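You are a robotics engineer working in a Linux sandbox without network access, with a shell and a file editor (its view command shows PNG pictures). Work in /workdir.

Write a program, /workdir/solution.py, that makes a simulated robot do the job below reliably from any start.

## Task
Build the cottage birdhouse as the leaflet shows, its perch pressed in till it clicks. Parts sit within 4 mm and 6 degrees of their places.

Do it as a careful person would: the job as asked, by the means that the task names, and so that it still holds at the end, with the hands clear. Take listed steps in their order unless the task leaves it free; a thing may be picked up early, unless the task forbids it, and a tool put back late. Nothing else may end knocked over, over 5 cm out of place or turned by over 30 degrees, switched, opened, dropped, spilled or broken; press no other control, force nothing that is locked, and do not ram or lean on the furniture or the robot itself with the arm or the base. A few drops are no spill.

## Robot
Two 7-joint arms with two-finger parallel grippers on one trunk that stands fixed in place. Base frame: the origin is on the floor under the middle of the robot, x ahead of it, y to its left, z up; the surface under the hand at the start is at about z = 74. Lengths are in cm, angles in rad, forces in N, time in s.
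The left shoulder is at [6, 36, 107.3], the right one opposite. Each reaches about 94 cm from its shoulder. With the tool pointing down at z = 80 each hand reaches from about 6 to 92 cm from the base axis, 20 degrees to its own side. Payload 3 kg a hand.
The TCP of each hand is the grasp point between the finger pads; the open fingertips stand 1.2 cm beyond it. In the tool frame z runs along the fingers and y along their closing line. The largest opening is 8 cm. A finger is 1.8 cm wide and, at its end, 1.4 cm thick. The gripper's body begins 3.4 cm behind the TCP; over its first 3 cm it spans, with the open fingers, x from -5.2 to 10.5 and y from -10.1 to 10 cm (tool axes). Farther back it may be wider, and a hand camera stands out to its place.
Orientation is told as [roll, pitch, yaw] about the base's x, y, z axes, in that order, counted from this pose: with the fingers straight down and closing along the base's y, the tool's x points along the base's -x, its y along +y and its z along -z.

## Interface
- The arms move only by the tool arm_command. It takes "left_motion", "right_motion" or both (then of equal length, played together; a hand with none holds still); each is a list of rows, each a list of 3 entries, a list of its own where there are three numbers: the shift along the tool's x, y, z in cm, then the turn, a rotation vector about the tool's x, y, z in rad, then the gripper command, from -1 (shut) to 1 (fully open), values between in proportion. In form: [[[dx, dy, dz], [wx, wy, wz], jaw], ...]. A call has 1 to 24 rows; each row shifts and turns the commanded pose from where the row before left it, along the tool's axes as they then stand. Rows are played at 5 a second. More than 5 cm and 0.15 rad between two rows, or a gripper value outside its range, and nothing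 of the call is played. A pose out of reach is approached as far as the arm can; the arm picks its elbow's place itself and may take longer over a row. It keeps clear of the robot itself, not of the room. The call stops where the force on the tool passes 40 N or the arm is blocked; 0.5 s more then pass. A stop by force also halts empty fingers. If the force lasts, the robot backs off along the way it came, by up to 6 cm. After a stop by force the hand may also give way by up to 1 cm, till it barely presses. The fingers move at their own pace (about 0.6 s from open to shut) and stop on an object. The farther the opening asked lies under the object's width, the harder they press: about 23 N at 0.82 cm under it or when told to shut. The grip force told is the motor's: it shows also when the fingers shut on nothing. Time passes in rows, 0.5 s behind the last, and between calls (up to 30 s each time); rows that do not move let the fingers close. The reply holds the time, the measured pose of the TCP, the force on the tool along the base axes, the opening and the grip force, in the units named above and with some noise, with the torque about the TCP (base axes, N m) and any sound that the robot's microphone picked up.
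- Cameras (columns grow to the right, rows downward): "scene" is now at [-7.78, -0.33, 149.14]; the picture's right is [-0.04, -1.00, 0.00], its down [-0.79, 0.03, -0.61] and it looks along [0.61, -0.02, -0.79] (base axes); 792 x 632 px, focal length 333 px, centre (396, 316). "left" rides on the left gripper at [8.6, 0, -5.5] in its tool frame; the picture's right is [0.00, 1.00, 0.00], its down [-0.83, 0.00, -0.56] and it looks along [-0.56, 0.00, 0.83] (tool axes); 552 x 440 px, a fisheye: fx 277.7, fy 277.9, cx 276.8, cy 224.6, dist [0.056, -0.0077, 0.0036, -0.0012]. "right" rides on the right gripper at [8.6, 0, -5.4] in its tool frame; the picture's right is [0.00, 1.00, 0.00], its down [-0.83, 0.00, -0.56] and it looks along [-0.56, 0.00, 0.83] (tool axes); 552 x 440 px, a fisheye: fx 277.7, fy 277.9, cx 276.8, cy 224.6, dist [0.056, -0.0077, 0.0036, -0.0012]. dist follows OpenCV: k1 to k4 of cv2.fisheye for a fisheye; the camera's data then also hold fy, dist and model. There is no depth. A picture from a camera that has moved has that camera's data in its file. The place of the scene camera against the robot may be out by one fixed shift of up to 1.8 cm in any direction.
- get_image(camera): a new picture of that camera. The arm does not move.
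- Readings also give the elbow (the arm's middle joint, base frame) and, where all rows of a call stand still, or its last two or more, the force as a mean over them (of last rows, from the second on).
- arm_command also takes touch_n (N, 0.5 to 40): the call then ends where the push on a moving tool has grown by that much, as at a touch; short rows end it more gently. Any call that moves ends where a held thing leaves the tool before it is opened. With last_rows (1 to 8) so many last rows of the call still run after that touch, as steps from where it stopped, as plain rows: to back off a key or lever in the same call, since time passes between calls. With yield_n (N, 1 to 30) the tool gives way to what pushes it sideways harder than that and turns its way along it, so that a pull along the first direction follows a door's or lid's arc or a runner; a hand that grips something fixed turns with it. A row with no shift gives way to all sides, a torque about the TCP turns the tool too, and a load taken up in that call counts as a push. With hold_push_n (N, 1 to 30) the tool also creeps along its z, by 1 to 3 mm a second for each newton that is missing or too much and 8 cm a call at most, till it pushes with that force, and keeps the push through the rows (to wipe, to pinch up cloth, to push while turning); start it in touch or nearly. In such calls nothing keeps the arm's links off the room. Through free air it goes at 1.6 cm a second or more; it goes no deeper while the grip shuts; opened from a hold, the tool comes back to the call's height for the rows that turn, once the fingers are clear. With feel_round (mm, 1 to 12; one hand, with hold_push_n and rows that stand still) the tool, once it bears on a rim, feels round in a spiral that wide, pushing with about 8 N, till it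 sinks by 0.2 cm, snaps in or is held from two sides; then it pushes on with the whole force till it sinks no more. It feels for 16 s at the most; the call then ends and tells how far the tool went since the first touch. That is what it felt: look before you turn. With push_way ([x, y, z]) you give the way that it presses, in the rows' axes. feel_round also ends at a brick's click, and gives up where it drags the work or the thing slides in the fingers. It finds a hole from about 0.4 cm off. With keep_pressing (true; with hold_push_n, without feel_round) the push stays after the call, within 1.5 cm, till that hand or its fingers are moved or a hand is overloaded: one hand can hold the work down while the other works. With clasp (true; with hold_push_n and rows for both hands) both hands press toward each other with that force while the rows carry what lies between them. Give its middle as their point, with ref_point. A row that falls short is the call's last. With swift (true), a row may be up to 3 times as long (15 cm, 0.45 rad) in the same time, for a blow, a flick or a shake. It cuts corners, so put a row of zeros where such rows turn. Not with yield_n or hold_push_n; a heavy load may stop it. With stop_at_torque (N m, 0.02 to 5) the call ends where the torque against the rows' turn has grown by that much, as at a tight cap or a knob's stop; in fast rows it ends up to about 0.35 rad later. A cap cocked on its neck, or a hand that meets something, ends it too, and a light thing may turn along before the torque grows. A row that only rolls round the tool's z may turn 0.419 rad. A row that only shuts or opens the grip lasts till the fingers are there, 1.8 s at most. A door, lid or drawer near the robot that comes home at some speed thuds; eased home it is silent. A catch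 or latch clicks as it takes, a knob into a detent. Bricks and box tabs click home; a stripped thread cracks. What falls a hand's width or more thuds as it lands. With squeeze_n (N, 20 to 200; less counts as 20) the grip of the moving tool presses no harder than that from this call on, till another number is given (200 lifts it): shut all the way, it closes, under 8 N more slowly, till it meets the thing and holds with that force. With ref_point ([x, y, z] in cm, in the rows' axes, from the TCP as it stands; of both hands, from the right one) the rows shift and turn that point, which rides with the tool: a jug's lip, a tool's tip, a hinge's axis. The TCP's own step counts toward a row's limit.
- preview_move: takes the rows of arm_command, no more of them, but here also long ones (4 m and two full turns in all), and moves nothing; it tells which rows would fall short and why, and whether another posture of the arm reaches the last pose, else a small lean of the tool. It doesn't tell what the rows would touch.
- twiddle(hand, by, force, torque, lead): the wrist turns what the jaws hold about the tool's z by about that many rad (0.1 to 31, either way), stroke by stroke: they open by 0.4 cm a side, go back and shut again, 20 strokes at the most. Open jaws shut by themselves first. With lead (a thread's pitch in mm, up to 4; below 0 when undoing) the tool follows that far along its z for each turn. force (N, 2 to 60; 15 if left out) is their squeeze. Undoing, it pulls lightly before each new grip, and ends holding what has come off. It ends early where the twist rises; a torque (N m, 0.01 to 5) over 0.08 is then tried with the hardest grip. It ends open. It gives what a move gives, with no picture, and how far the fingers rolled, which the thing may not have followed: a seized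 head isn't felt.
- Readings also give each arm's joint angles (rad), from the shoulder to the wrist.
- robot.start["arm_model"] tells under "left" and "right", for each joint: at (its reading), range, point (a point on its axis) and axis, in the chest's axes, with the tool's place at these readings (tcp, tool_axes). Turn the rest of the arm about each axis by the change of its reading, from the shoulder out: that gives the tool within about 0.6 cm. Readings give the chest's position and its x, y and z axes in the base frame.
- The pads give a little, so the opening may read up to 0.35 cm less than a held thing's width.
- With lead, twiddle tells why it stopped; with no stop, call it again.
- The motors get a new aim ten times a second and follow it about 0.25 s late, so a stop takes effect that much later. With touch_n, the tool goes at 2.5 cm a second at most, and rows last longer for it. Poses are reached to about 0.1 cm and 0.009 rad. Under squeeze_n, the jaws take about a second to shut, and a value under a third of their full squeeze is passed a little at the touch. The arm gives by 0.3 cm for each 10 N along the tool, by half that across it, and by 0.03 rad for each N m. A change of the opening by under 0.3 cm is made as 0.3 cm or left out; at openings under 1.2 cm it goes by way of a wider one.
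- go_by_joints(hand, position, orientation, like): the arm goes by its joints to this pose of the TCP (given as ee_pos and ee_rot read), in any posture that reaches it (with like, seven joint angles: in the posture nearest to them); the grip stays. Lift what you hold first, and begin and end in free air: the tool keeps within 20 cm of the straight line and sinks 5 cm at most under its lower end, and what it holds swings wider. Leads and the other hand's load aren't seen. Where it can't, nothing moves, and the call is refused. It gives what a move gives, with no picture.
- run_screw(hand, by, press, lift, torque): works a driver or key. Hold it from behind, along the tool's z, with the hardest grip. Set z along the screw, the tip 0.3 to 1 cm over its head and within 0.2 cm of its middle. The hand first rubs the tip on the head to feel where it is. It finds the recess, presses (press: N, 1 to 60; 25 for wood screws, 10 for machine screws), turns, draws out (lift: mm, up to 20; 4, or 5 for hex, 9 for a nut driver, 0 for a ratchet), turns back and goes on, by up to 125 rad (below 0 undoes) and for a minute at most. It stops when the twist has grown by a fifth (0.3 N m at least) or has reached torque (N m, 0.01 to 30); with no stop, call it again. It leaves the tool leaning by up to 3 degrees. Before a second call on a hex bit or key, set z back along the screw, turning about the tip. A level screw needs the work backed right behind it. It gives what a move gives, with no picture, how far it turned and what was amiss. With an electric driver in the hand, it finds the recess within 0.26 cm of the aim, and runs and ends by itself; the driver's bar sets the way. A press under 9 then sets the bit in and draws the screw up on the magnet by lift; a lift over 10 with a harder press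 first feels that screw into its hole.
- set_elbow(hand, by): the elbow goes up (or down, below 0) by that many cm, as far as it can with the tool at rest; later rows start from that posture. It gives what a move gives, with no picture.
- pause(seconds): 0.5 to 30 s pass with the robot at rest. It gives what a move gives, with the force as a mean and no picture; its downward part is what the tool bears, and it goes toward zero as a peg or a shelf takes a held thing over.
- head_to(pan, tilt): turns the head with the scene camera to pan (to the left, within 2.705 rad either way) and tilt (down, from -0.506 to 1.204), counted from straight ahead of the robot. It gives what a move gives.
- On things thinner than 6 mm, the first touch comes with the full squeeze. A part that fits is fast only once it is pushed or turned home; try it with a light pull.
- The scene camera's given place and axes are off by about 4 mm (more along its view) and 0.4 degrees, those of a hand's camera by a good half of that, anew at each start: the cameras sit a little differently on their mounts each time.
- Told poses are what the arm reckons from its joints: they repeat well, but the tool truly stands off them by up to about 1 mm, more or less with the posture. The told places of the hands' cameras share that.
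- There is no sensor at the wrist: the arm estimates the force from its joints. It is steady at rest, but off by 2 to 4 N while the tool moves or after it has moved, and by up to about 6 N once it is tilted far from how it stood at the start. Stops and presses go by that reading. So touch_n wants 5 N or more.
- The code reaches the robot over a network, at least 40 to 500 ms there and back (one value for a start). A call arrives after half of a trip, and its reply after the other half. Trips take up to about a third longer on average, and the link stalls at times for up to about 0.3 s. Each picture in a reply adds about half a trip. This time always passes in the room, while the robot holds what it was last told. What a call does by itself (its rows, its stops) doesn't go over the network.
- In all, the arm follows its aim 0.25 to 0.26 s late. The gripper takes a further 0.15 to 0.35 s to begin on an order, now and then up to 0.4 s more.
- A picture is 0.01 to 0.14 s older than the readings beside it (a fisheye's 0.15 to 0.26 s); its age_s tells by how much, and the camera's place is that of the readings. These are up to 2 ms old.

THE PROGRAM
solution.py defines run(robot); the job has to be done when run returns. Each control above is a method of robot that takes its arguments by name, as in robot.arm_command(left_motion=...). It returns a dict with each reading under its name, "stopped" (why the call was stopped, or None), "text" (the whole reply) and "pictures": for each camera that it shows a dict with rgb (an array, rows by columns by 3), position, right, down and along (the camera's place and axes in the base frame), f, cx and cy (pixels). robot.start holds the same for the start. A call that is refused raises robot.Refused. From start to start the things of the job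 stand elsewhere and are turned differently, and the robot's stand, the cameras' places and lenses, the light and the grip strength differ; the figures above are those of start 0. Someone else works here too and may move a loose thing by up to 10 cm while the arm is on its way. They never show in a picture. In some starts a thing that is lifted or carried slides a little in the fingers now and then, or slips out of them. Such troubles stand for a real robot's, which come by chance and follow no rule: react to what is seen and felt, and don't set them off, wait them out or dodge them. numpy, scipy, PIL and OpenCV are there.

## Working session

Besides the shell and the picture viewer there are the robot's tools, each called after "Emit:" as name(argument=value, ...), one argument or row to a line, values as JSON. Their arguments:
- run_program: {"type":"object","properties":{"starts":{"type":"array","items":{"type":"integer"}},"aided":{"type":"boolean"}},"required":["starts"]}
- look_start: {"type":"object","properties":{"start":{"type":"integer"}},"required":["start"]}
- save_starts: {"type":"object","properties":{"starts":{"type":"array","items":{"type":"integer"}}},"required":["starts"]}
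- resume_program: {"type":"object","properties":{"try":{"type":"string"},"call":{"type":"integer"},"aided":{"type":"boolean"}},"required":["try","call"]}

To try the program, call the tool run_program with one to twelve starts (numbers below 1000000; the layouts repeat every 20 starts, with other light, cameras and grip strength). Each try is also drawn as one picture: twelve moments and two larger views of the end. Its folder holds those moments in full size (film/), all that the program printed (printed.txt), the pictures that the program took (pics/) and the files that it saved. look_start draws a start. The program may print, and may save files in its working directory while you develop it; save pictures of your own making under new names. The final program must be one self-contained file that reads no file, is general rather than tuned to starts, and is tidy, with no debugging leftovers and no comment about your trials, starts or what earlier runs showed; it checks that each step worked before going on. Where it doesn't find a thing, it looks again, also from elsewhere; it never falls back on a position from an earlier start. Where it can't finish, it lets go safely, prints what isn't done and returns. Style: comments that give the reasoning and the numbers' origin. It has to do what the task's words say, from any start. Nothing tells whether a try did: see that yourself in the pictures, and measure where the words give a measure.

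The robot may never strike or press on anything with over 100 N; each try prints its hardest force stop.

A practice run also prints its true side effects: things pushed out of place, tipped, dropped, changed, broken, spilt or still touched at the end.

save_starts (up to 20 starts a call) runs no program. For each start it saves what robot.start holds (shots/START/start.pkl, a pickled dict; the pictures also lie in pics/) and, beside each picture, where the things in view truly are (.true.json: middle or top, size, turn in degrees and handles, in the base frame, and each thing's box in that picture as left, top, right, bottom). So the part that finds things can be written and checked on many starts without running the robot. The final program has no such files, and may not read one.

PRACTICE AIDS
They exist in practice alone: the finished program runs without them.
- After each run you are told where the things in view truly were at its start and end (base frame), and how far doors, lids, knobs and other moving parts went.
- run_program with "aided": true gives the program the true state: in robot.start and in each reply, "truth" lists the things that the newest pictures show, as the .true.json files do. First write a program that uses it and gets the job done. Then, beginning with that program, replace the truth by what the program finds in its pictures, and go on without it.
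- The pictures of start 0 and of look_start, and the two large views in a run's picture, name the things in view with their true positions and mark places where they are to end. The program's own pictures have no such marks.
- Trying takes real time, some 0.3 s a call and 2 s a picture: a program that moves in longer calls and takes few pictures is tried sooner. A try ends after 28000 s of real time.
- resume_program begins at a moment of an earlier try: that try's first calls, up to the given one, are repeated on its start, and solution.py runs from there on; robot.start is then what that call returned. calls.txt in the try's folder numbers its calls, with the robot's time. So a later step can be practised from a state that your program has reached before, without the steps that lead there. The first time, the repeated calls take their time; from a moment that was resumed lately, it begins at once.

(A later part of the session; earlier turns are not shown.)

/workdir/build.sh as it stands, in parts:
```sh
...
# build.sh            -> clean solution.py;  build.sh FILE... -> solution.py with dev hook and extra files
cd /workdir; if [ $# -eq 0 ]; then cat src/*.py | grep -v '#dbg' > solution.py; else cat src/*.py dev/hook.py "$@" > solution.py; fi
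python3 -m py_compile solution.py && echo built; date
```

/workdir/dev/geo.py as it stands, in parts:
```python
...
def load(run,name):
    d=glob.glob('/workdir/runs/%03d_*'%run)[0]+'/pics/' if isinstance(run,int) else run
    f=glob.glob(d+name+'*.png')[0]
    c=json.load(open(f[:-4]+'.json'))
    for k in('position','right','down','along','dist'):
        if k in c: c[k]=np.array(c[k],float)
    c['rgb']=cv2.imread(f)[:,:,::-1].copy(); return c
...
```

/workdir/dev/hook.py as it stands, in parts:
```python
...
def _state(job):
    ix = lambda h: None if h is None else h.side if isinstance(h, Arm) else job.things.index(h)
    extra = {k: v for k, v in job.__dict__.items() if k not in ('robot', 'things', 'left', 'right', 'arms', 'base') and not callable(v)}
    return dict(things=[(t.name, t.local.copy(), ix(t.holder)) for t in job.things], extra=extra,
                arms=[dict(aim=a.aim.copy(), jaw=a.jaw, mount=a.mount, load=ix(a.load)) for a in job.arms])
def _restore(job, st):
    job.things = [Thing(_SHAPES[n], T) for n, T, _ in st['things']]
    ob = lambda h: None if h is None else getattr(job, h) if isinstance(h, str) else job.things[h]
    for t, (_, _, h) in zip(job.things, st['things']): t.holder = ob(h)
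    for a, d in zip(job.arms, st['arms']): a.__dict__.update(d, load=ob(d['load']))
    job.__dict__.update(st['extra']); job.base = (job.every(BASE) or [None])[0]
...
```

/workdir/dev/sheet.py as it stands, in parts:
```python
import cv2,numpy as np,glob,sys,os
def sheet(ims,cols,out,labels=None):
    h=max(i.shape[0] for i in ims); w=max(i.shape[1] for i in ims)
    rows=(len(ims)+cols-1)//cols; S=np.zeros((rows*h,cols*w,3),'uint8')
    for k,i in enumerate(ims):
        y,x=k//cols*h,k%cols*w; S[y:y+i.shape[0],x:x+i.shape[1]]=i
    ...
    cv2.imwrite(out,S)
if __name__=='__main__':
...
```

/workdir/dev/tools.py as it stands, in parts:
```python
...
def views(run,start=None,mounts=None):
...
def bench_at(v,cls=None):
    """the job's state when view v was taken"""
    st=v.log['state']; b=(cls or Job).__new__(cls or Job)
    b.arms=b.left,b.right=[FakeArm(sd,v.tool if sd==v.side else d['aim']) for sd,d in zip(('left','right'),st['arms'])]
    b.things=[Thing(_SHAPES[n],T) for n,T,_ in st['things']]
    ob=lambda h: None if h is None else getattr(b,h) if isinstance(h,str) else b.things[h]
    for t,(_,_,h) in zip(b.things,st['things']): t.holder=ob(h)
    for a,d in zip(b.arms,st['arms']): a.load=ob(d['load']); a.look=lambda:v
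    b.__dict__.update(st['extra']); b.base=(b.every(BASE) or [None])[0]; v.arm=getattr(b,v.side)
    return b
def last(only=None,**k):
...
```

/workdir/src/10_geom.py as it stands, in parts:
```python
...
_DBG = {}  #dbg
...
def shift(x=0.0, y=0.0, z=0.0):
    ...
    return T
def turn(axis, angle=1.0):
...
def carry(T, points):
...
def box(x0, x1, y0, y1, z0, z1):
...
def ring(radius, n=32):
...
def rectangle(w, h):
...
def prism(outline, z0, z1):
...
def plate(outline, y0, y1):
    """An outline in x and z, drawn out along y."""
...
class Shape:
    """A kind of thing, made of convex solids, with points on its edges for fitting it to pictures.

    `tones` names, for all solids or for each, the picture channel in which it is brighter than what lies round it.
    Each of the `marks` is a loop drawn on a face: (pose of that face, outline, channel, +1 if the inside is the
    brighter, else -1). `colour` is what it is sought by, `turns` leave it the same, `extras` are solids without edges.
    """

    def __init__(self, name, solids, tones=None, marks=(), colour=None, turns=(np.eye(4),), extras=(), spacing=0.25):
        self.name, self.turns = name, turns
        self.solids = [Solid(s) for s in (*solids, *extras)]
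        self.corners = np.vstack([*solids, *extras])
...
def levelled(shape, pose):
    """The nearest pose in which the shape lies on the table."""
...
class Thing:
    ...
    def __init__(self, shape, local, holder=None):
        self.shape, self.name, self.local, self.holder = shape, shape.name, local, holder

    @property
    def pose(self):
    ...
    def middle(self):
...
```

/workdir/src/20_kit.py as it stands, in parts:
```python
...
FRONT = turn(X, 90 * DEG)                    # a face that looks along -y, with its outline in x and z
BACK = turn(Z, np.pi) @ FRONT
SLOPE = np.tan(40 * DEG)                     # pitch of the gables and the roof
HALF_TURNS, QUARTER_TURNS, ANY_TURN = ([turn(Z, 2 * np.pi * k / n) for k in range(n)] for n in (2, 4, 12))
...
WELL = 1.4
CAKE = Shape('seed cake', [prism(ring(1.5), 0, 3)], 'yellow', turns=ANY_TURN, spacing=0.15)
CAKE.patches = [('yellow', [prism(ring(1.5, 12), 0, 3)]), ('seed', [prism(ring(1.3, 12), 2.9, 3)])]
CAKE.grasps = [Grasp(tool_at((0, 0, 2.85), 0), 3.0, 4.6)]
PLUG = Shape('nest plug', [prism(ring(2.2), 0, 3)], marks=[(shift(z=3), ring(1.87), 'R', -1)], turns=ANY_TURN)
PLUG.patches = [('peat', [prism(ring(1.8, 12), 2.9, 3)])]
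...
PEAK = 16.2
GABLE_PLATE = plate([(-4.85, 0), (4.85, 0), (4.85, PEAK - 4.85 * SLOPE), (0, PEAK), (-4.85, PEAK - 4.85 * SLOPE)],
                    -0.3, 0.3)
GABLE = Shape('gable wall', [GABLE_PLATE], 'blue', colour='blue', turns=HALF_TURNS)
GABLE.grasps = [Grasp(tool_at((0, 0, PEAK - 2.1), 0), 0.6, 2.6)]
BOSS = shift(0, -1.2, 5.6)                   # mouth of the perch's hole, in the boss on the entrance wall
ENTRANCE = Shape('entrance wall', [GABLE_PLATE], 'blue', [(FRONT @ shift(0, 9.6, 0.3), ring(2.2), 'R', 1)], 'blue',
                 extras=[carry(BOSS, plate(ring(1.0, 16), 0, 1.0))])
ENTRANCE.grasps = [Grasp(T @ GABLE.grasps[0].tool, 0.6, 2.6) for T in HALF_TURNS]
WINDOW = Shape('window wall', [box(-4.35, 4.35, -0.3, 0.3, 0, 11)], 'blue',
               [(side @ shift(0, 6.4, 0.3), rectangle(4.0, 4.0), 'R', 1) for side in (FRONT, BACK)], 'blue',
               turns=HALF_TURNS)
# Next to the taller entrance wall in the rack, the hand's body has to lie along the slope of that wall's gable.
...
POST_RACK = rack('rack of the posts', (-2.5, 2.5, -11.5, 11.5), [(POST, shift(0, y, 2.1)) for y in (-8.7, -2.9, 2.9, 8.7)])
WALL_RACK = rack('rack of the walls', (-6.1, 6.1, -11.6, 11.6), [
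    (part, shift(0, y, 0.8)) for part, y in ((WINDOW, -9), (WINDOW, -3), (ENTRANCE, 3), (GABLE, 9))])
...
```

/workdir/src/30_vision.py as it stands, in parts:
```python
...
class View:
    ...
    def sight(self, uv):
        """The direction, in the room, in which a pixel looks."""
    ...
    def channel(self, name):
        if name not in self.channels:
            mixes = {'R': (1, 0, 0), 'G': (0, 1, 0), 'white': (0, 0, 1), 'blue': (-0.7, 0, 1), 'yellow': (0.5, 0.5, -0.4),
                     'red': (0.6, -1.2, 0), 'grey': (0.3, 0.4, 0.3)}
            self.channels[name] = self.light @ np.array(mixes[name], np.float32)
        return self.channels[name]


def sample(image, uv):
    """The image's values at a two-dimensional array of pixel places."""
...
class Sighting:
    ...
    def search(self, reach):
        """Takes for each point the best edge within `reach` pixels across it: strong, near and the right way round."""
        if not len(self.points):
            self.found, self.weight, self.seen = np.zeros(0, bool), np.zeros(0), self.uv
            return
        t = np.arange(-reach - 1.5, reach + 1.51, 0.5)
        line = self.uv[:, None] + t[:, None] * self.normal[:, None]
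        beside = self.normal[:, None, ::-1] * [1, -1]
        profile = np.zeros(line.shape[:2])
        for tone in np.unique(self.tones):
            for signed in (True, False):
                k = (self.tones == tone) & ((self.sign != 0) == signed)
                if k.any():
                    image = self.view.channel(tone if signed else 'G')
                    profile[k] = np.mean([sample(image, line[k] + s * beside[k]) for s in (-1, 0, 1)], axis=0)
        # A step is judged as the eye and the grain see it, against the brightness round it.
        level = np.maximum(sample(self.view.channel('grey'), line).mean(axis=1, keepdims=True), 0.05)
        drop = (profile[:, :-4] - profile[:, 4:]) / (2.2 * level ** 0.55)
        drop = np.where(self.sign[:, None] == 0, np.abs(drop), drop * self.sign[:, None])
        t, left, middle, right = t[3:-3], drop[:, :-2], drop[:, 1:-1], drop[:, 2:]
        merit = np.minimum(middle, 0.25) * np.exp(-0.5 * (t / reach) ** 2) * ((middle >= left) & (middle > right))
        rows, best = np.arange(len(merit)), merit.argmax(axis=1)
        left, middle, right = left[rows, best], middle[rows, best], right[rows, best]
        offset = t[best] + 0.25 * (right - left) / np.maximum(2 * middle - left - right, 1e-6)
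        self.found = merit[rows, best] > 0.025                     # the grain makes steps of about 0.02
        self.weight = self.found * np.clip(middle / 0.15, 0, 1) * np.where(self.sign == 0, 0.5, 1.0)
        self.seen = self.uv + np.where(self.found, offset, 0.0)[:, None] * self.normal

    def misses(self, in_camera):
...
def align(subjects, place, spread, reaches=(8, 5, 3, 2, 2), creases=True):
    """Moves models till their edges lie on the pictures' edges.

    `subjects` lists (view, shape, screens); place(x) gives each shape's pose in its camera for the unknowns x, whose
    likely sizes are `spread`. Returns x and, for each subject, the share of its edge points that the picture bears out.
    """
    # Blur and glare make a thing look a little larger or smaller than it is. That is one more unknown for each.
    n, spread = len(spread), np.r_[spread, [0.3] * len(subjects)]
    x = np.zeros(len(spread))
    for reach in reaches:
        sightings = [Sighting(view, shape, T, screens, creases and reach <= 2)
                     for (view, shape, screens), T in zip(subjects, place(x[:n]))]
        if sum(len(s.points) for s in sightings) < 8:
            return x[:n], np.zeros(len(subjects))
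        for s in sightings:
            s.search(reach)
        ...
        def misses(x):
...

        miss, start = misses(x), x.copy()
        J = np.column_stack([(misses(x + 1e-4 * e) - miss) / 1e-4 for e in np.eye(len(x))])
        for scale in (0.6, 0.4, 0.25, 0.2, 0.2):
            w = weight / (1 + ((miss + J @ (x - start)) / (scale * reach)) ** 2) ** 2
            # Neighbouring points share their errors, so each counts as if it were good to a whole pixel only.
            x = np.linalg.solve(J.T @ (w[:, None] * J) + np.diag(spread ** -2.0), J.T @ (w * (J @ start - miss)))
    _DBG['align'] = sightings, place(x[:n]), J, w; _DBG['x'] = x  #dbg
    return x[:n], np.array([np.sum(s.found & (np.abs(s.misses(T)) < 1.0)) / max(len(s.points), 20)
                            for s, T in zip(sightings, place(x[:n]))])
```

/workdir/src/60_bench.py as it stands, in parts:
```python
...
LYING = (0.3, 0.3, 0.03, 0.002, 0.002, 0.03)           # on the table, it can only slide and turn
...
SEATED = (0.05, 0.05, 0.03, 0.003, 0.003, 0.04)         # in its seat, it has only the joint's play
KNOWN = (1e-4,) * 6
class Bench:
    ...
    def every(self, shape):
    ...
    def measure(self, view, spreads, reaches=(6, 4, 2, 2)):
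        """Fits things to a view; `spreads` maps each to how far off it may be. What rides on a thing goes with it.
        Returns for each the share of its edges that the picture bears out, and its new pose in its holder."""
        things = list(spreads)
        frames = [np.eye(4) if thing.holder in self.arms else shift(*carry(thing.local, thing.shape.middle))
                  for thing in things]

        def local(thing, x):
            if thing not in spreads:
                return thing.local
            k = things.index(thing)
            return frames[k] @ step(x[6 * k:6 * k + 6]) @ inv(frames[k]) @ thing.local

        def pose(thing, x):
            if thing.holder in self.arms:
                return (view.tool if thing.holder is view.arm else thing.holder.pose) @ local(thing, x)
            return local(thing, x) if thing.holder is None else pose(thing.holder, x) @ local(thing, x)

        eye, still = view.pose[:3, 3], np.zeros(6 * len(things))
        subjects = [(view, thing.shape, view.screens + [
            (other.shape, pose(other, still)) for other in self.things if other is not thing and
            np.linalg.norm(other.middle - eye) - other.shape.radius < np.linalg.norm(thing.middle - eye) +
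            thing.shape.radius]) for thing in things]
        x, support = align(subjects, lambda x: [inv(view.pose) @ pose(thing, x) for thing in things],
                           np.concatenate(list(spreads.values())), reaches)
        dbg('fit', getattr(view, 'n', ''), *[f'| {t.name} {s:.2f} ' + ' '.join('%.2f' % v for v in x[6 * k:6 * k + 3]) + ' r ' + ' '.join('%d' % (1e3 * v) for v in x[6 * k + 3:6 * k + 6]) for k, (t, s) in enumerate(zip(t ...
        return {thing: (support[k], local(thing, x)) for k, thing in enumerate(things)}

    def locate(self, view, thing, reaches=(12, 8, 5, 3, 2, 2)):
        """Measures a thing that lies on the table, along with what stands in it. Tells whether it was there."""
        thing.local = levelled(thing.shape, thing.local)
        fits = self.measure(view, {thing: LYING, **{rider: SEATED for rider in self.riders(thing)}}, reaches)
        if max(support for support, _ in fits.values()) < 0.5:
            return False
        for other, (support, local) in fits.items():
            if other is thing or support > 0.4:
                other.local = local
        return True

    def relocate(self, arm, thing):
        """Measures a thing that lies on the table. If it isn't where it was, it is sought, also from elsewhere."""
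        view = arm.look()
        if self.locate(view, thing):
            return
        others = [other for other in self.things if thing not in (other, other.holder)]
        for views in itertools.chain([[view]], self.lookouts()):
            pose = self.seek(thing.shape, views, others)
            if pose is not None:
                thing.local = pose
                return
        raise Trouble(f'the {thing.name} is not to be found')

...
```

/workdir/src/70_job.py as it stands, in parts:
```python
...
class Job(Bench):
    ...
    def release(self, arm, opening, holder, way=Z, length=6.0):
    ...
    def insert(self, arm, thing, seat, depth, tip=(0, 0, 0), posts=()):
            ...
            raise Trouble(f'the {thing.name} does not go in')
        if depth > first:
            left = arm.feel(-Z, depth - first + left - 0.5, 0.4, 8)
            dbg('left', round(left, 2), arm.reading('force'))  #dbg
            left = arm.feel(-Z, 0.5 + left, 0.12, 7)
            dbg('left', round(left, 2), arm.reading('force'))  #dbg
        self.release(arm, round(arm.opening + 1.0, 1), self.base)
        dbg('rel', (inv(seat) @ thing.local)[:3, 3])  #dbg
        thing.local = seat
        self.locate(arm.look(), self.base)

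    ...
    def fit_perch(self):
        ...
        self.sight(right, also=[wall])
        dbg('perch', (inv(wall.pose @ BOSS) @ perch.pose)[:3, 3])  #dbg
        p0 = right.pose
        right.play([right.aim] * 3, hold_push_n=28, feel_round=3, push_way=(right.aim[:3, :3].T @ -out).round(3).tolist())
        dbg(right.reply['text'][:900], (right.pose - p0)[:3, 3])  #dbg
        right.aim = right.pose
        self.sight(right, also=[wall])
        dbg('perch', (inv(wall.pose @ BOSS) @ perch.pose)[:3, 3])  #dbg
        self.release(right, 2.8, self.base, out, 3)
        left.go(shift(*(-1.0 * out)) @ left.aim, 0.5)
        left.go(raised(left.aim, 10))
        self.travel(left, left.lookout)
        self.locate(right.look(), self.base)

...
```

View /workdir/view/a.png

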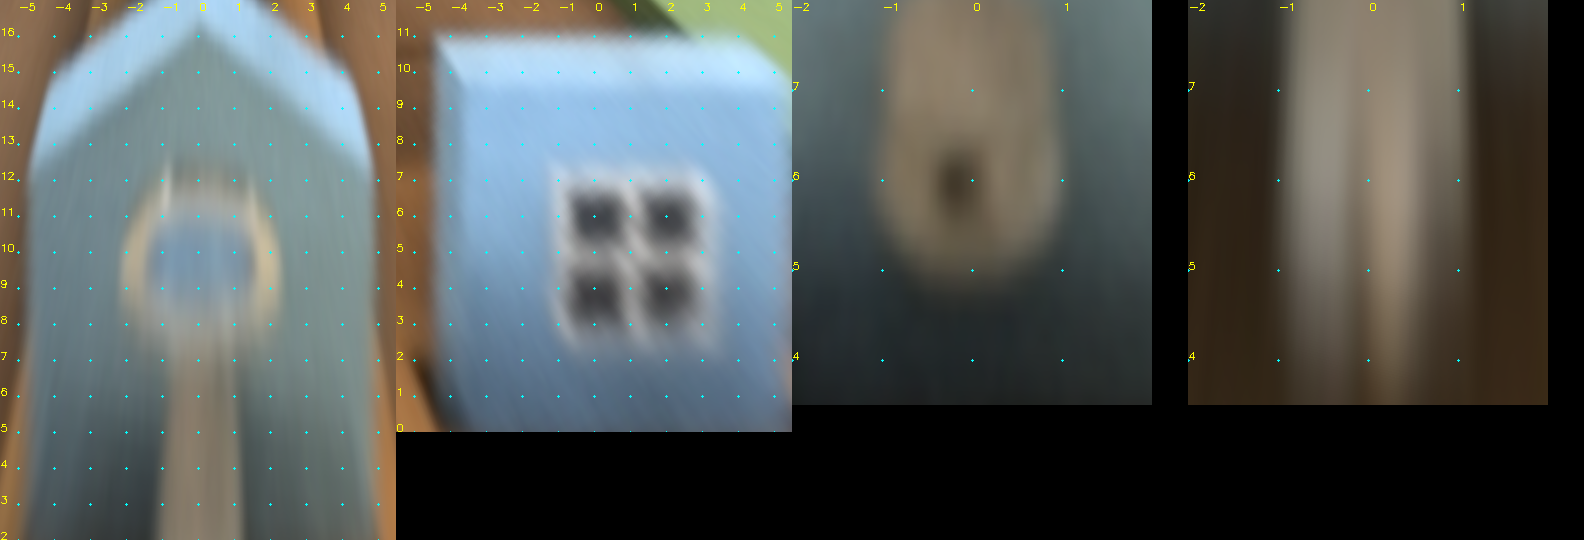

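```bash
cd /workdir && python3 - <<'E'
p='src/20_kit.py'; s=open(p).read()
i=s.index("GABLE_PLATE = plate"); j=s.index("GABLE = Shape")
s=s[:i]+'''

def wall(half, *top):
    """A wall's plate, from half its width and the right half of its top. Its lower corners are chamfered."""
    side = [(half - 0.2, 0), (half, 0.2), *top]
    return plate(side + [(-x, z) for x, z in side], -0.3, 0.3)


GABLE_PLATE = wall(4.85, (4.85, PEAK - 4.85 * SLOPE), (0, PEAK))
'''+s[j:]
s=s.replace('''WINDOW = Shape('window wall', [box(-4.35, 4.35, -0.3, 0.3, 0, 11)], 'blue',
               [(side @ shift(0, 6.4, 0.3), rectangle(4.0, 4.0), 'R', 1) for side in (FRONT, BACK)], 'blue',
               turns=HALF_TURNS)''','''WINDOW = Shape('window wall', [wall(4.35, (4.35, 11))], 'blue', colour='blue', turns=HALF_TURNS)''')
s=s.replace("[(FRONT @ shift(0, 9.6, 0.3), ring(2.2), 'R', 1)], 'blue',\n","colour='blue',\n")
s=s.replace("BACK = turn(Z, np.pi) @ FRONT\n","")
s=s.replace("(-6.1, 6.1, -11.6, 11.6)","(-6.1, 6.1, -11.5, 11.5)")
open(p,'w').write(s)
p='src/30_vision.py'; s=open(p).read()
s=s.replace("[0.3] * len(subjects)","[0.4] * len(subjects)")
open(p,'w').write(s)
p='src/60_bench.py'; s=open(p).read()
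i=s.index("    def locate("); j=s.index("    def relocate(")
s=s[:i]+'''    def locate(self, view, thing):
        """Measures a thing that lies on the table, first as one with what stands in it, then each part for itself.
        Tells whether it was there."""
        riders, before = self.riders(thing), thing.local
        for rider in riders:
            rider.local = rider.seat
        thing.local = levelled(thing.shape, thing.local)
        fits = self.measure(view, {thing: LYING, **dict.fromkeys(riders, KNOWN)}, (12, 8, 5, 3, 2))
        thing.local = fits[thing][1]
        if riders:
            play = SEATED if thing is self.base else RACKED
            fits = self.measure(view, {thing: LYING, **dict.fromkeys(riders, play)}, (5, 3, 2, 2))
        if max(support for support, _ in fits.values()) < 0.5:
            thing.local = before
            return False
        for other, (support, local) in fits.items():
            if other is thing or support > 0.4:
                other.local = local
        return True

'''+s[j:]
s=s.replace("KNOWN = ","RACKED = (0.08, 0.08, 0.02, 0.015, 0.005, 0.015)       # the racks' slots let a part lean\nKNOWN = ")
s=s.replace('''        frames = [np.eye(4) if thing.holder in self.arms else shift(*carry(thing.local, thing.shape.middle))
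                  for thing in things]''','''        frames = [np.eye(4) if thing.holder in self.arms else
                  shift(*carry(thing.local, (0, 0, 0) if thing.holder else thing.shape.middle)) for thing in things]''')
open(p,'w').write(s)
p='src/10_geom.py'; s=open(p).read()
s=s.replace('''        self.shape, self.name, self.local, self.holder = shape, shape.name, local, holder
''','''        self.shape, self.name, self.local, self.holder = shape, shape.name, local, holder
        self.seat = local                    # where it belongs in its holder
''')
open(p,'w').write(s)
p='src/70_job.py'; s=open(p).read()
s=s.replace("        thing.local = seat\n","        thing.local = thing.seat = seat\n")
s=s.replace("        self.release(right, 2.8, self.base, out, 3)\n","        self.release(right, 2.8, self.base, out, 3)\n        perch.seat = wall.seat @ BOSS\n")
open(p,'w').write(s)
p='dev/hook.py'; s=open(p).read()
s=s.replace("extra=extra,","extra=extra, seats=[t.seat for t in job.things],")
s=s.replace("    for a, d in zip(job.arms, st['arms'])","    for t, T in zip(job.things, st.get('seats', ())): t.seat = T\n    for a, d in zip(job.arms, st['arms'])")
open(p,'w').write(s)
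p='dev/tools.py'; s=open(p).read()
s=s.replace("    for a,d in zip(b.arms,st['arms'])","    for t,T in zip(b.things,st.get('seats',())): t.seat=T\n    for a,d in zip(b.arms,st['arms'])")
open(p,'w').write(s)
E
cd dev; python3 - <<'E'
from tools import *
V=views(13); ims=[]
for n in (45,46,50):
    v=V[n]; b=bench_at(v); r=b.every(WALL_RACK)[0]
    for t,(p,T) in zip(b.things[b.things.index(r)+1:],WALL_RACK.stock):
        if t.holder is r: t.seat=T
    b.locate(v,r); print([t.middle.round(2) for t in b.riders(r)]); ims.append(last(k=500))
for n in (51,52,47):
    v=V[n]; b=bench_at(v); b.sight(b.left,(12,8,5,3,2)); print(_DBG['x'][-2:],b.left.load.local[:3,3]); ims.append(last(k=500))
sheet(ims,3,'/workdir/view/a.png')
E
```

```text
   . fit 45 | rack of the walls 0.49 -0.93 -0.43 -0.04 r 1 1 6 | window wall 0.75 0.00 0.00 -0.00 r 0 0 0 | window wall 0.58 0.00 -0.00 -0.00 r 0 0 0 | entrance wall 0.78 0.00 0.00 -0.00 r 0 0 0 | gable wall 0.19 -0.00 0.00 -0.00 r 0 0 0
   . fit 45 | rack of the walls 0.61 -0.07 0.02 -0.02 r 0 0 0 | window wall 0.79 0.04 0.01 -0.00 r -3 1 -3 | window wall 0.80 0.04 0.01 -0.00 r -3 2 -3 | entrance wall 0.84 0.03 0.04 -0.01 r -1 0 -1 | gable wall 0.54 -0.00 0.00 -0.00 r -3 0 -23
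[array([56.79, 31.16, 80.24]), array([62.79, 31.29, 80.24]), array([68.36, 31.43, 82.83]), array([74.79, 31.62, 82.83])]
   . fit 46 | rack of the walls 0.64 -0.02 -0.00 -0.04 r 0 1 -12 | window wall 0.84 -0.00 0.00 -0.00 r 0 0 0 | window wall 0.73 0.00 -0.00 0.00 r 0 0 0 | entrance wall 0.85 0.00 0.00 -0.00 r 0 0 0 | gable wall 0.41 -0.00 0.00 -0.00 r 0 0 0
   . fit 46 | rack of the walls 0.75 -0.01 -0.06 -0.03 r 0 0 8 | window wall 0.84 -0.10 -0.03 -0.00 r -1 -1 -7 | window wall 0.78 -0.05 -0.02 -0.00 r 0 0 -8 | entrance wall 0.89 -0.02 -0.00 -0.01 r 0 0 -9 | gable wall 0.42 0.00 -0.01 -0.00 r 0 0 7
[array([56.76, 31.14, 80.24]), array([62.76, 31.28, 80.23]), array([68.33, 31.43, 82.83]), array([74.77, 31.62, 82.83])]
   . fit 50 | rack of the walls 0.64 0.01 0.28 -0.03 r 1 0 -38 | window wall 0.95 -0.00 0.00 -0.00 r 0 0 0 | window wall 0.92 0.00 -0.00 -0.00 r 0 0 0 | entrance wall 0.99 -0.00 0.00 -0.00 r 0 0 0
   . fit 50 | rack of the walls 0.61 0.02 0.03 0.00 r 0 0 -4 | window wall 0.99 0.02 -0.02 -0.00 r 0 1 4 | window wall 0.94 0.04 -0.04 -0.00 r 0 1 3 | entrance wall 0.96 -0.00 -0.01 0.00 r 2 1 12
[array([56.72, 31.69, 80.27]), array([62.71, 31.63, 80.27]), array([68.26, 31.62, 82.87])]
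   . fit 51 | window wall 0.97 -0.02 0.01 -0.01 r 2 -2 -1 | base 1.00 0.04 0.07 -0.02 r 0 0 0Traceback (most recent call last):
  File "<stdin>", line 9, in <module>
NameError: name '_DBG' is not defined
```

View /workdir/view/a.png

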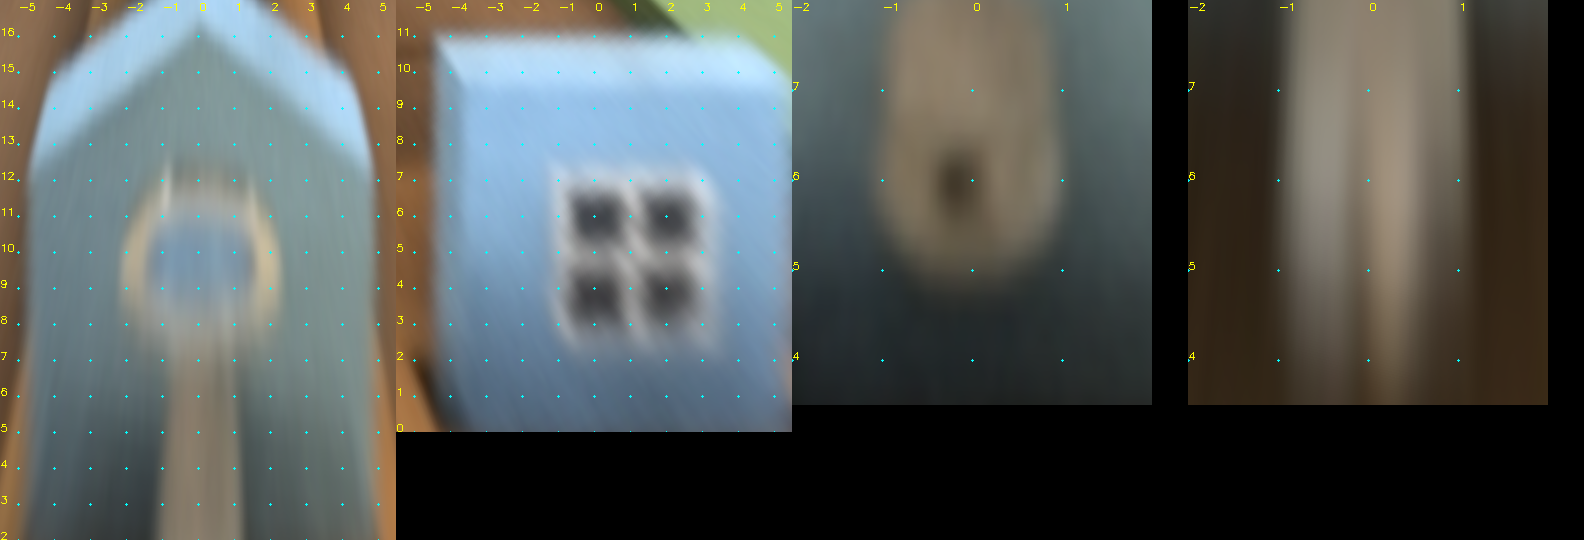

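```bash
cd /workdir && sed -i 's/dict.fromkeys(riders, play)}, (5, 3, 2, 2))/dict.fromkeys(riders, play)}, (10, 6, 3, 2, 2))/; s/^RACKED = (0.08, 0.08, 0.02, 0.015, 0.005, 0.015) /RACKED = (0.06, 0.04, 0.02, 0.025, 0.005, 0.008) /' src/60_bench.py && echo "DBG=_DBG" >> dev/tools.py; cd dev; python3 - <<'E'
from tools import *
V=views(13); ims=[]
for n in (45,46,50):
    v=V[n]; b=bench_at(v); r=b.every(WALL_RACK)[0]
    for t,(p,T) in zip(b.things[b.things.index(r)+1:],WALL_RACK.stock):
        if t.holder is r: t.seat=T
    b.locate(v,r); print([t.middle.round(2) for t in b.riders(r)]); ims.append(last(k=500))
for n in (51,52,47):
    v=V[n]; b=bench_at(v); b.sight(b.left,(12,8,5,3,2)); print(DBG['x'][-2:],b.left.load.local[:3,3]); ims.append(last(k=500))
sheet(ims,3,'/workdir/view/a.png')
E
```

```text
   . fit 45 | rack of the walls 0.49 -0.93 -0.43 -0.04 r 1 1 6 | window wall 0.75 0.00 0.00 -0.00 r 0 0 0 | window wall 0.58 0.00 -0.00 -0.00 r 0 0 0 | entrance wall 0.78 0.00 0.00 -0.00 r 0 0 0 | gable wall 0.19 -0.00 0.00 -0.00 r 0 0 0
   . fit 45 | rack of the walls 0.59 -0.07 0.01 -0.02 r 0 0 0 | window wall 0.78 0.03 0.00 -0.00 r -4 1 -2 | window wall 0.77 0.03 0.00 -0.00 r -4 2 -2 | entrance wall 0.82 0.04 0.02 -0.01 r -2 0 0 | gable wall 0.31 -0.00 -0.01 -0.00 r -6 0 -5
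[array([56.79, 31.16, 80.24]), array([62.78, 31.29, 80.24]), array([68.35, 31.42, 82.83]), array([74.75, 31.62, 82.83])]
   . fit 46 | rack of the walls 0.64 -0.02 -0.00 -0.04 r 0 1 -12 | window wall 0.84 -0.00 0.00 -0.00 r 0 0 0 | window wall 0.73 0.00 -0.00 0.00 r 0 0 0 | entrance wall 0.85 0.00 0.00 -0.00 r 0 0 0 | gable wall 0.41 -0.00 0.00 -0.00 r 0 0 0
   . fit 46 | rack of the walls 0.66 -0.03 0.01 -0.02 r 0 0 0 | window wall 0.86 0.01 -0.00 -0.00 r -1 1 -1 | window wall 0.78 0.02 0.00 -0.00 r 0 1 -1 | entrance wall 0.89 0.02 0.01 -0.01 r -1 0 -1 | gable wall 0.98 -0.00 0.00 -0.00 r 30 0 -3
[array([56.77, 31.15, 80.24]), array([62.76, 31.29, 80.24]), array([68.33, 31.43, 82.83]), array([74.51, 31.61, 82.82])]
   . fit 50 | rack of the walls 0.64 0.01 0.28 -0.03 r 1 0 -38 | window wall 0.95 -0.00 0.00 -0.00 r 0 0 0 | window wall 0.92 0.00 -0.00 -0.00 r 0 0 0 | entrance wall 0.99 -0.00 0.00 -0.00 r 0 0 0
   . fit 50 | rack of the walls 0.57 0.02 0.03 -0.00 r 0 0 -3 | window wall 1.00 0.01 -0.01 -0.00 r 0 1 3 | window wall 0.94 0.04 -0.02 -0.00 r 0 1 2 | entrance wall 1.00 0.00 0.00 0.00 r 2 2 5
[array([56.73, 31.68, 80.27]), array([62.72, 31.62, 80.27]), array([68.27, 31.62, 82.87])]
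   . fit 51 | window wall 0.97 -0.02 0.01 -0.01 r 2 -2 -1 | base 1.00 0.04 0.07 -0.02 r 0 0 0
[-0.434 -0.212] [-0.039 -0.013  9.688]
   . fit 52 | window wall 0.95 0.05 0.00 -0.01 r 0 12 -1 | base 1.00 -0.01 -0.04 -0.01 r 0 0 0
[-0.204 -0.231] [-0.199 -0.004  9.767]
   . fit 47 | gable wall 0.85 -0.04 0.01 0.01 r 3 -4 -1 | base 0.99 -0.01 0.00 -0.02 r 0 0 0
[-0.089 -0.213] [-0.097 -0.033 14.108]
```

View /workdir/view/a.png

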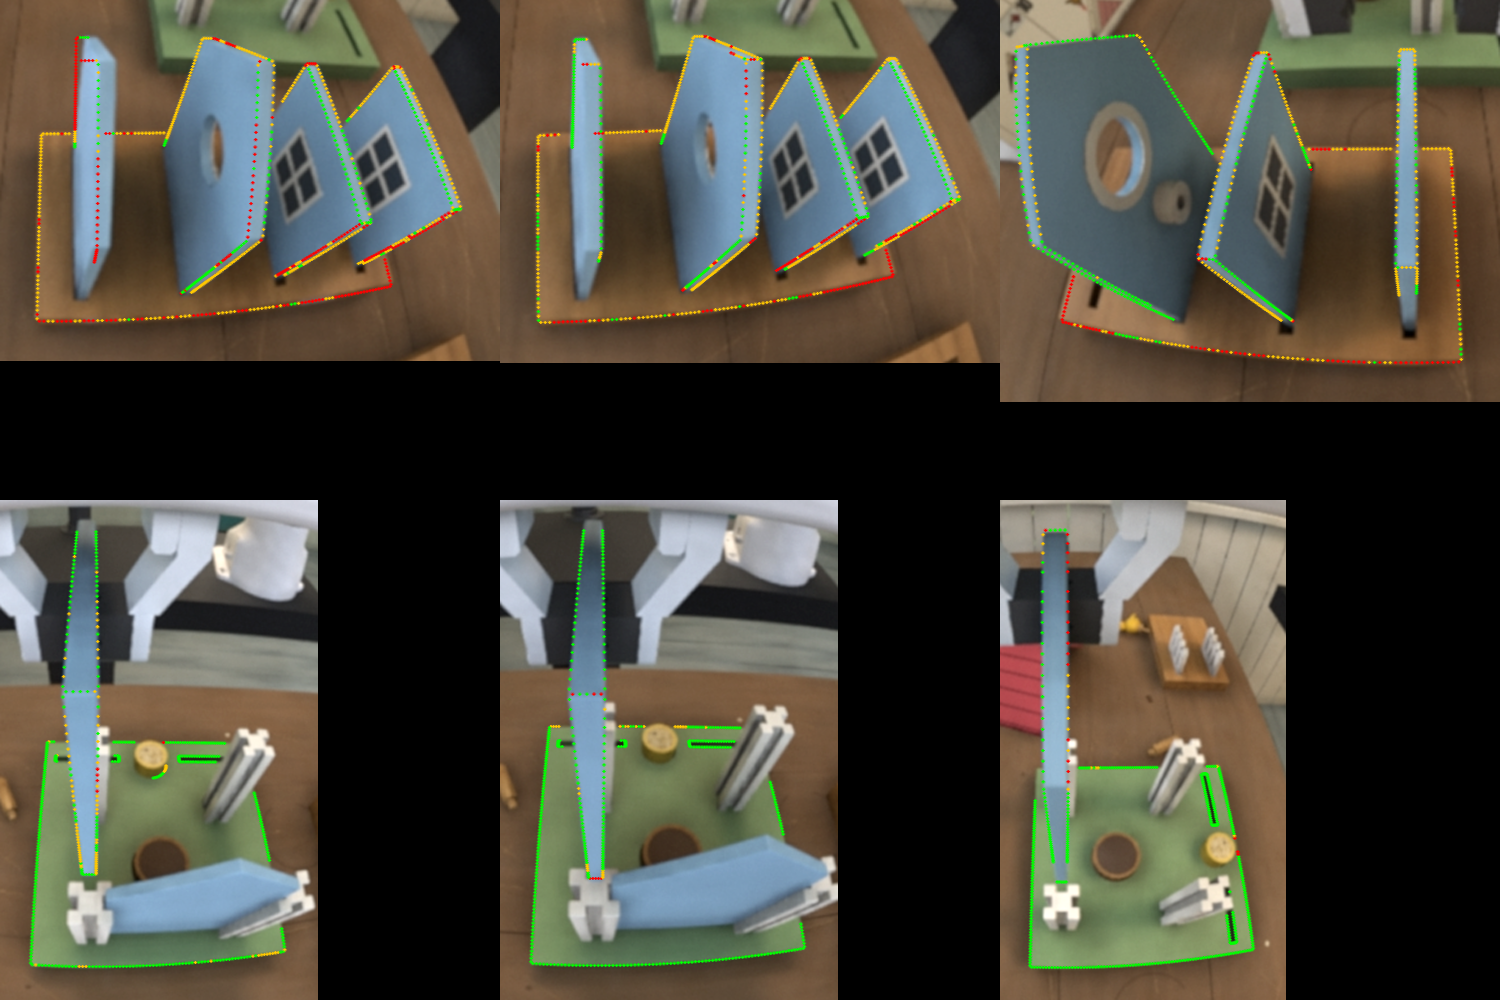

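```bash
cd /workdir && python3 - <<'E'
p='src/30_vision.py'; s=open(p).read()
i=s.index("        profile = np.zeros(line.shape[:2])"); j=s.index("        t, left, middle, right = t[3:-3]")
s=s[:i]+'''        drop = np.zeros((len(line), len(t) - 4))
        for tones in np.unique(self.tones):
            for signed in (True, False):
                k = np.flatnonzero((self.tones == tones) & ((self.sign != 0) == signed))
                for tone in (tones.split() if signed else ['G']) if len(k) else ():
                    profile = np.mean([sample(self.view.channel(tone), line[k] + s * beside[k]) for s in (-1, 0, 1)], axis=0)
                    change = profile[:, :-4] - profile[:, 4:]
                    drop[k] = np.maximum(drop[k], change * self.sign[k, None] if signed else np.abs(change))
        # A step is judged as the eye and the grain see it, against the brightness round it.
        drop /= 2.2 * np.maximum(sample(self.view.channel('grey'), line).mean(axis=1, keepdims=True), 0.05) ** 0.55
'''+s[j:]
s=s.replace("""            mixes = {'R': (1, 0, 0), 'G': (0, 1, 0), 'white': (0, 0, 1), 'blue': (-0.7, 0, 1), 'yellow': (0.5, 0.5, -0.4),
                     'red': (0.6, -1.2, 0), 'grey': (0.3, 0.4, 0.3)}""","""            mixes = {'R': (1, 0, 0), 'G': (0, 1, 0), 'white': (0, 0, 1), 'blue': (-1, 0, 1), 'yellow': (0.5, 0.5, -0.4),
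                     'red': (0.6, -1.2, 0), 'warm': (1, -1, 0), 'grey': (0.3, 0.4, 0.3)}""")
s=s.replace('''    return x[:n], np.array([np.sum(s.found & (np.abs(s.misses(T)) < 1.0)) / max(len(s.points), 20)
                            for s, T in zip(sightings, place(x[:n]))])''','''    good = np.split(np.abs(misses(x)) < 1.0, np.cumsum([len(s.points) for s in sightings]))
    return x[:n], np.array([np.sum(s.found & ok) / max(len(ok), 20) for s, ok in zip(sightings, good)])''')
open(p,'w').write(s)
p='src/20_kit.py'; s=open(p).read()
s=s.replace("[prism(ring(1.5), 0, 3)], 'yellow',","[prism(ring(1.5), 0, 3)], 'yellow warm',")
s=s.replace("[prism(ring(2.2), 0, 3)], marks=[(shift(z=3), ring(1.87), 'R', -1)]","[prism(ring(2.2), 0, 3)], 'warm', [(shift(z=3), ring(1.87), 'R', -1)]")
open(p,'w').write(s)
p='src/10_geom.py'; s=open(p).read()
s=s.replace("the picture channel in which it is brighter than what lies round it.","picture channels in which it is brighter than what lies round it.")
open(p,'w').write(s)
E
cd dev; python3 - <<'E'
from tools import *
V=views(13); ims=[]
for n in (11,15):
    v=V[n]; b=bench_at(v); b.locate(v,b.every(CAKE if n==11 else PLUG)[0]); ims.append(last(k=370)); print(DBG['x'][-1:])
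for n in (12,13,16,17,18,52):
    v=V[n]; b=bench_at(v); t=v.arm.load
    if n<50: t.local=bench_at(V[12 if n<15 else 16]).right.load.local
    b.sight(v.arm,(12,8,5,3,2)); print(DBG['x'][-2:],t.local[:3,3]); ims.append(last([0],k=370))
sheet(ims,4,'/workdir/view/a.png')
E
```

```text
   . fit 11 | seed cake 0.88 -0.01 -0.55 -0.00 r 0 0 1
[0.024]
   . fit 15 | nest plug 0.85 -0.39 -0.04 0.03 r 0 0 0
[-0.357]Traceback (most recent call last):
  File "<stdin>", line 8, in <module>
  File "/workdir/src/70_job.py", line 83, in sight
    fits = self.measure(view, {thing: HELD, self.base: LYING, **{other: SEATED for other in also}}, reaches)
  File "/workdir/src/60_bench.py", line 102, in measure
    x, support = align(subjects, lambda x: [inv(view.pose) @ pose(thing, x) for thing in things],
                 ~~~~~^^^^^^^^^^^^^^^^^^^^^^^^^^^^^^^^^^^^^^^^^^^^^^^^^^^^^^^^^^^^^^^^^^^^^^^^^^^
                       np.concatenate(list(spreads.values())), reaches)
                       ^^^^^^^^^^^^^^^^^^^^^^^^^^^^^^^^^^^^^^^^^^^^^^^^
  File "/workdir/src/30_vision.py", line 137, in align
    for (view, shape, screens), T in zip(subjects, place(x[:n]))]
                                                   ~~~~~^^^^^^^
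  File "/workdir/src/60_bench.py", line 102, in <lambda>
    x, support = align(subjects, lambda x: [inv(view.pose) @ pose(thing, x) for thing in things],
                                                             ~~~~^^^^^^^^^^
  File "/workdir/src/60_bench.py", line 95, in pose
    return local(thing, x) if thing.holder is None else pose(thing.holder, x) @ local(thing, x)
                                                        ~~~~^^^^^^^^^^^^^^^^^
  File "/workdir/src/60_bench.py", line 93, in pose
    if thing.holder in self.arms:
       ^^^^^^^^^^^^
AttributeError: 'FakeArm' object has no attribute 'holder'
```

View /workdir/view/a.png

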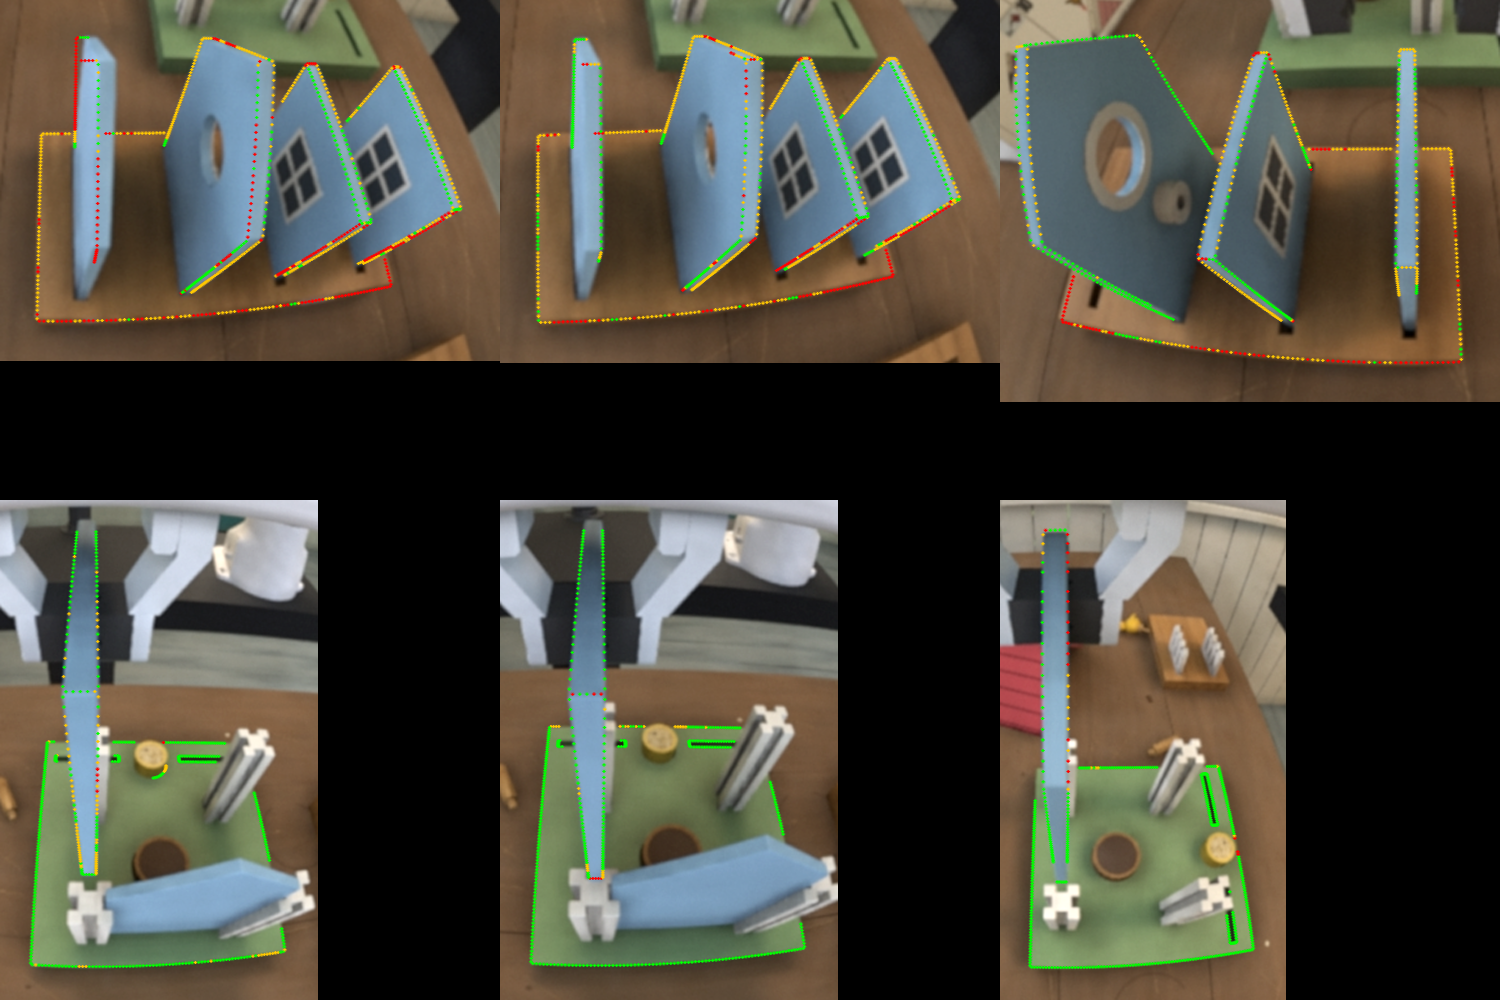

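```bash
cd /workdir/dev; echo "if os.path.exists('/workdir/view/a.png'): os.remove('/workdir/view/a.png')" >> tools.py; python3 - <<'E'
from tools import *
V=views(13); ims=[]
for n in (11,15):
    v=V[n]; b=bench_at(v); b.locate(v,b.every(CAKE if n==11 else PLUG)[0]); ims.append(last(k=300))
for n in (12,13,16,17,18,52):
    loc=bench_at(V[12 if n<15 else 16]).right.load.local
    v=V[n]; b=bench_at(v); t=v.arm.load
    if n<50: t.local=loc
    b.sight(v.arm,(12,8,5,3,2)); print(DBG['x'][-2:],t.local[:3,3]); ims.append(last([0],k=300))
sheet(ims,4,'/workdir/view/a.png')
E
```

```text
   . fit 11 | seed cake 0.88 -0.01 -0.55 -0.00 r 0 0 1
   . fit 15 | nest plug 0.85 -0.39 -0.04 0.03 r 0 0 0
   . fit 12 | seed cake 0.62 -0.10 0.00 0.04 r 0 6 0 | base 1.00 0.02 -0.03 0.02 r 0 -1 0
[-0.145 -0.045] [-0.083  0.     2.895]
   . fit 13 | seed cake 0.72 -0.11 -0.00 0.05 r 0 6 0 | base 1.00 0.01 -0.01 0.02 r 0 -1 0
[-0.165 -0.052] [-0.091 -0.004  2.895]
   . fit 16 | nest plug 0.69 0.05 0.01 -0.04 r 1 -4 0 | base 1.00 -0.02 0.00 0.03 r 0 0 0
[-0.466 -0.056] [0.041 0.008 2.814]
   . fit 17 | nest plug 0.79 -0.02 0.01 -0.02 r 2 -23 0 | base 1.00 -0.00 -0.00 0.03 r 0 0 0
[-0.699 -0.055] [-0.082  0.002  2.825]
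   . fit 18 | nest plug 0.77 -0.01 0.01 -0.03 r 2 -22 0 | base 1.00 0.02 -0.02 0.01 r 0 0 0
[-0.693 -0.065] [-0.069  0.003  2.817]
   . fit 52 | window wall 0.98 0.10 -0.00 -0.02 r 0 19 -1 | base 1.00 -0.01 -0.04 -0.01 r 0 0 0
[-0.313 -0.231] [-0.078 -0.006  9.764]
```

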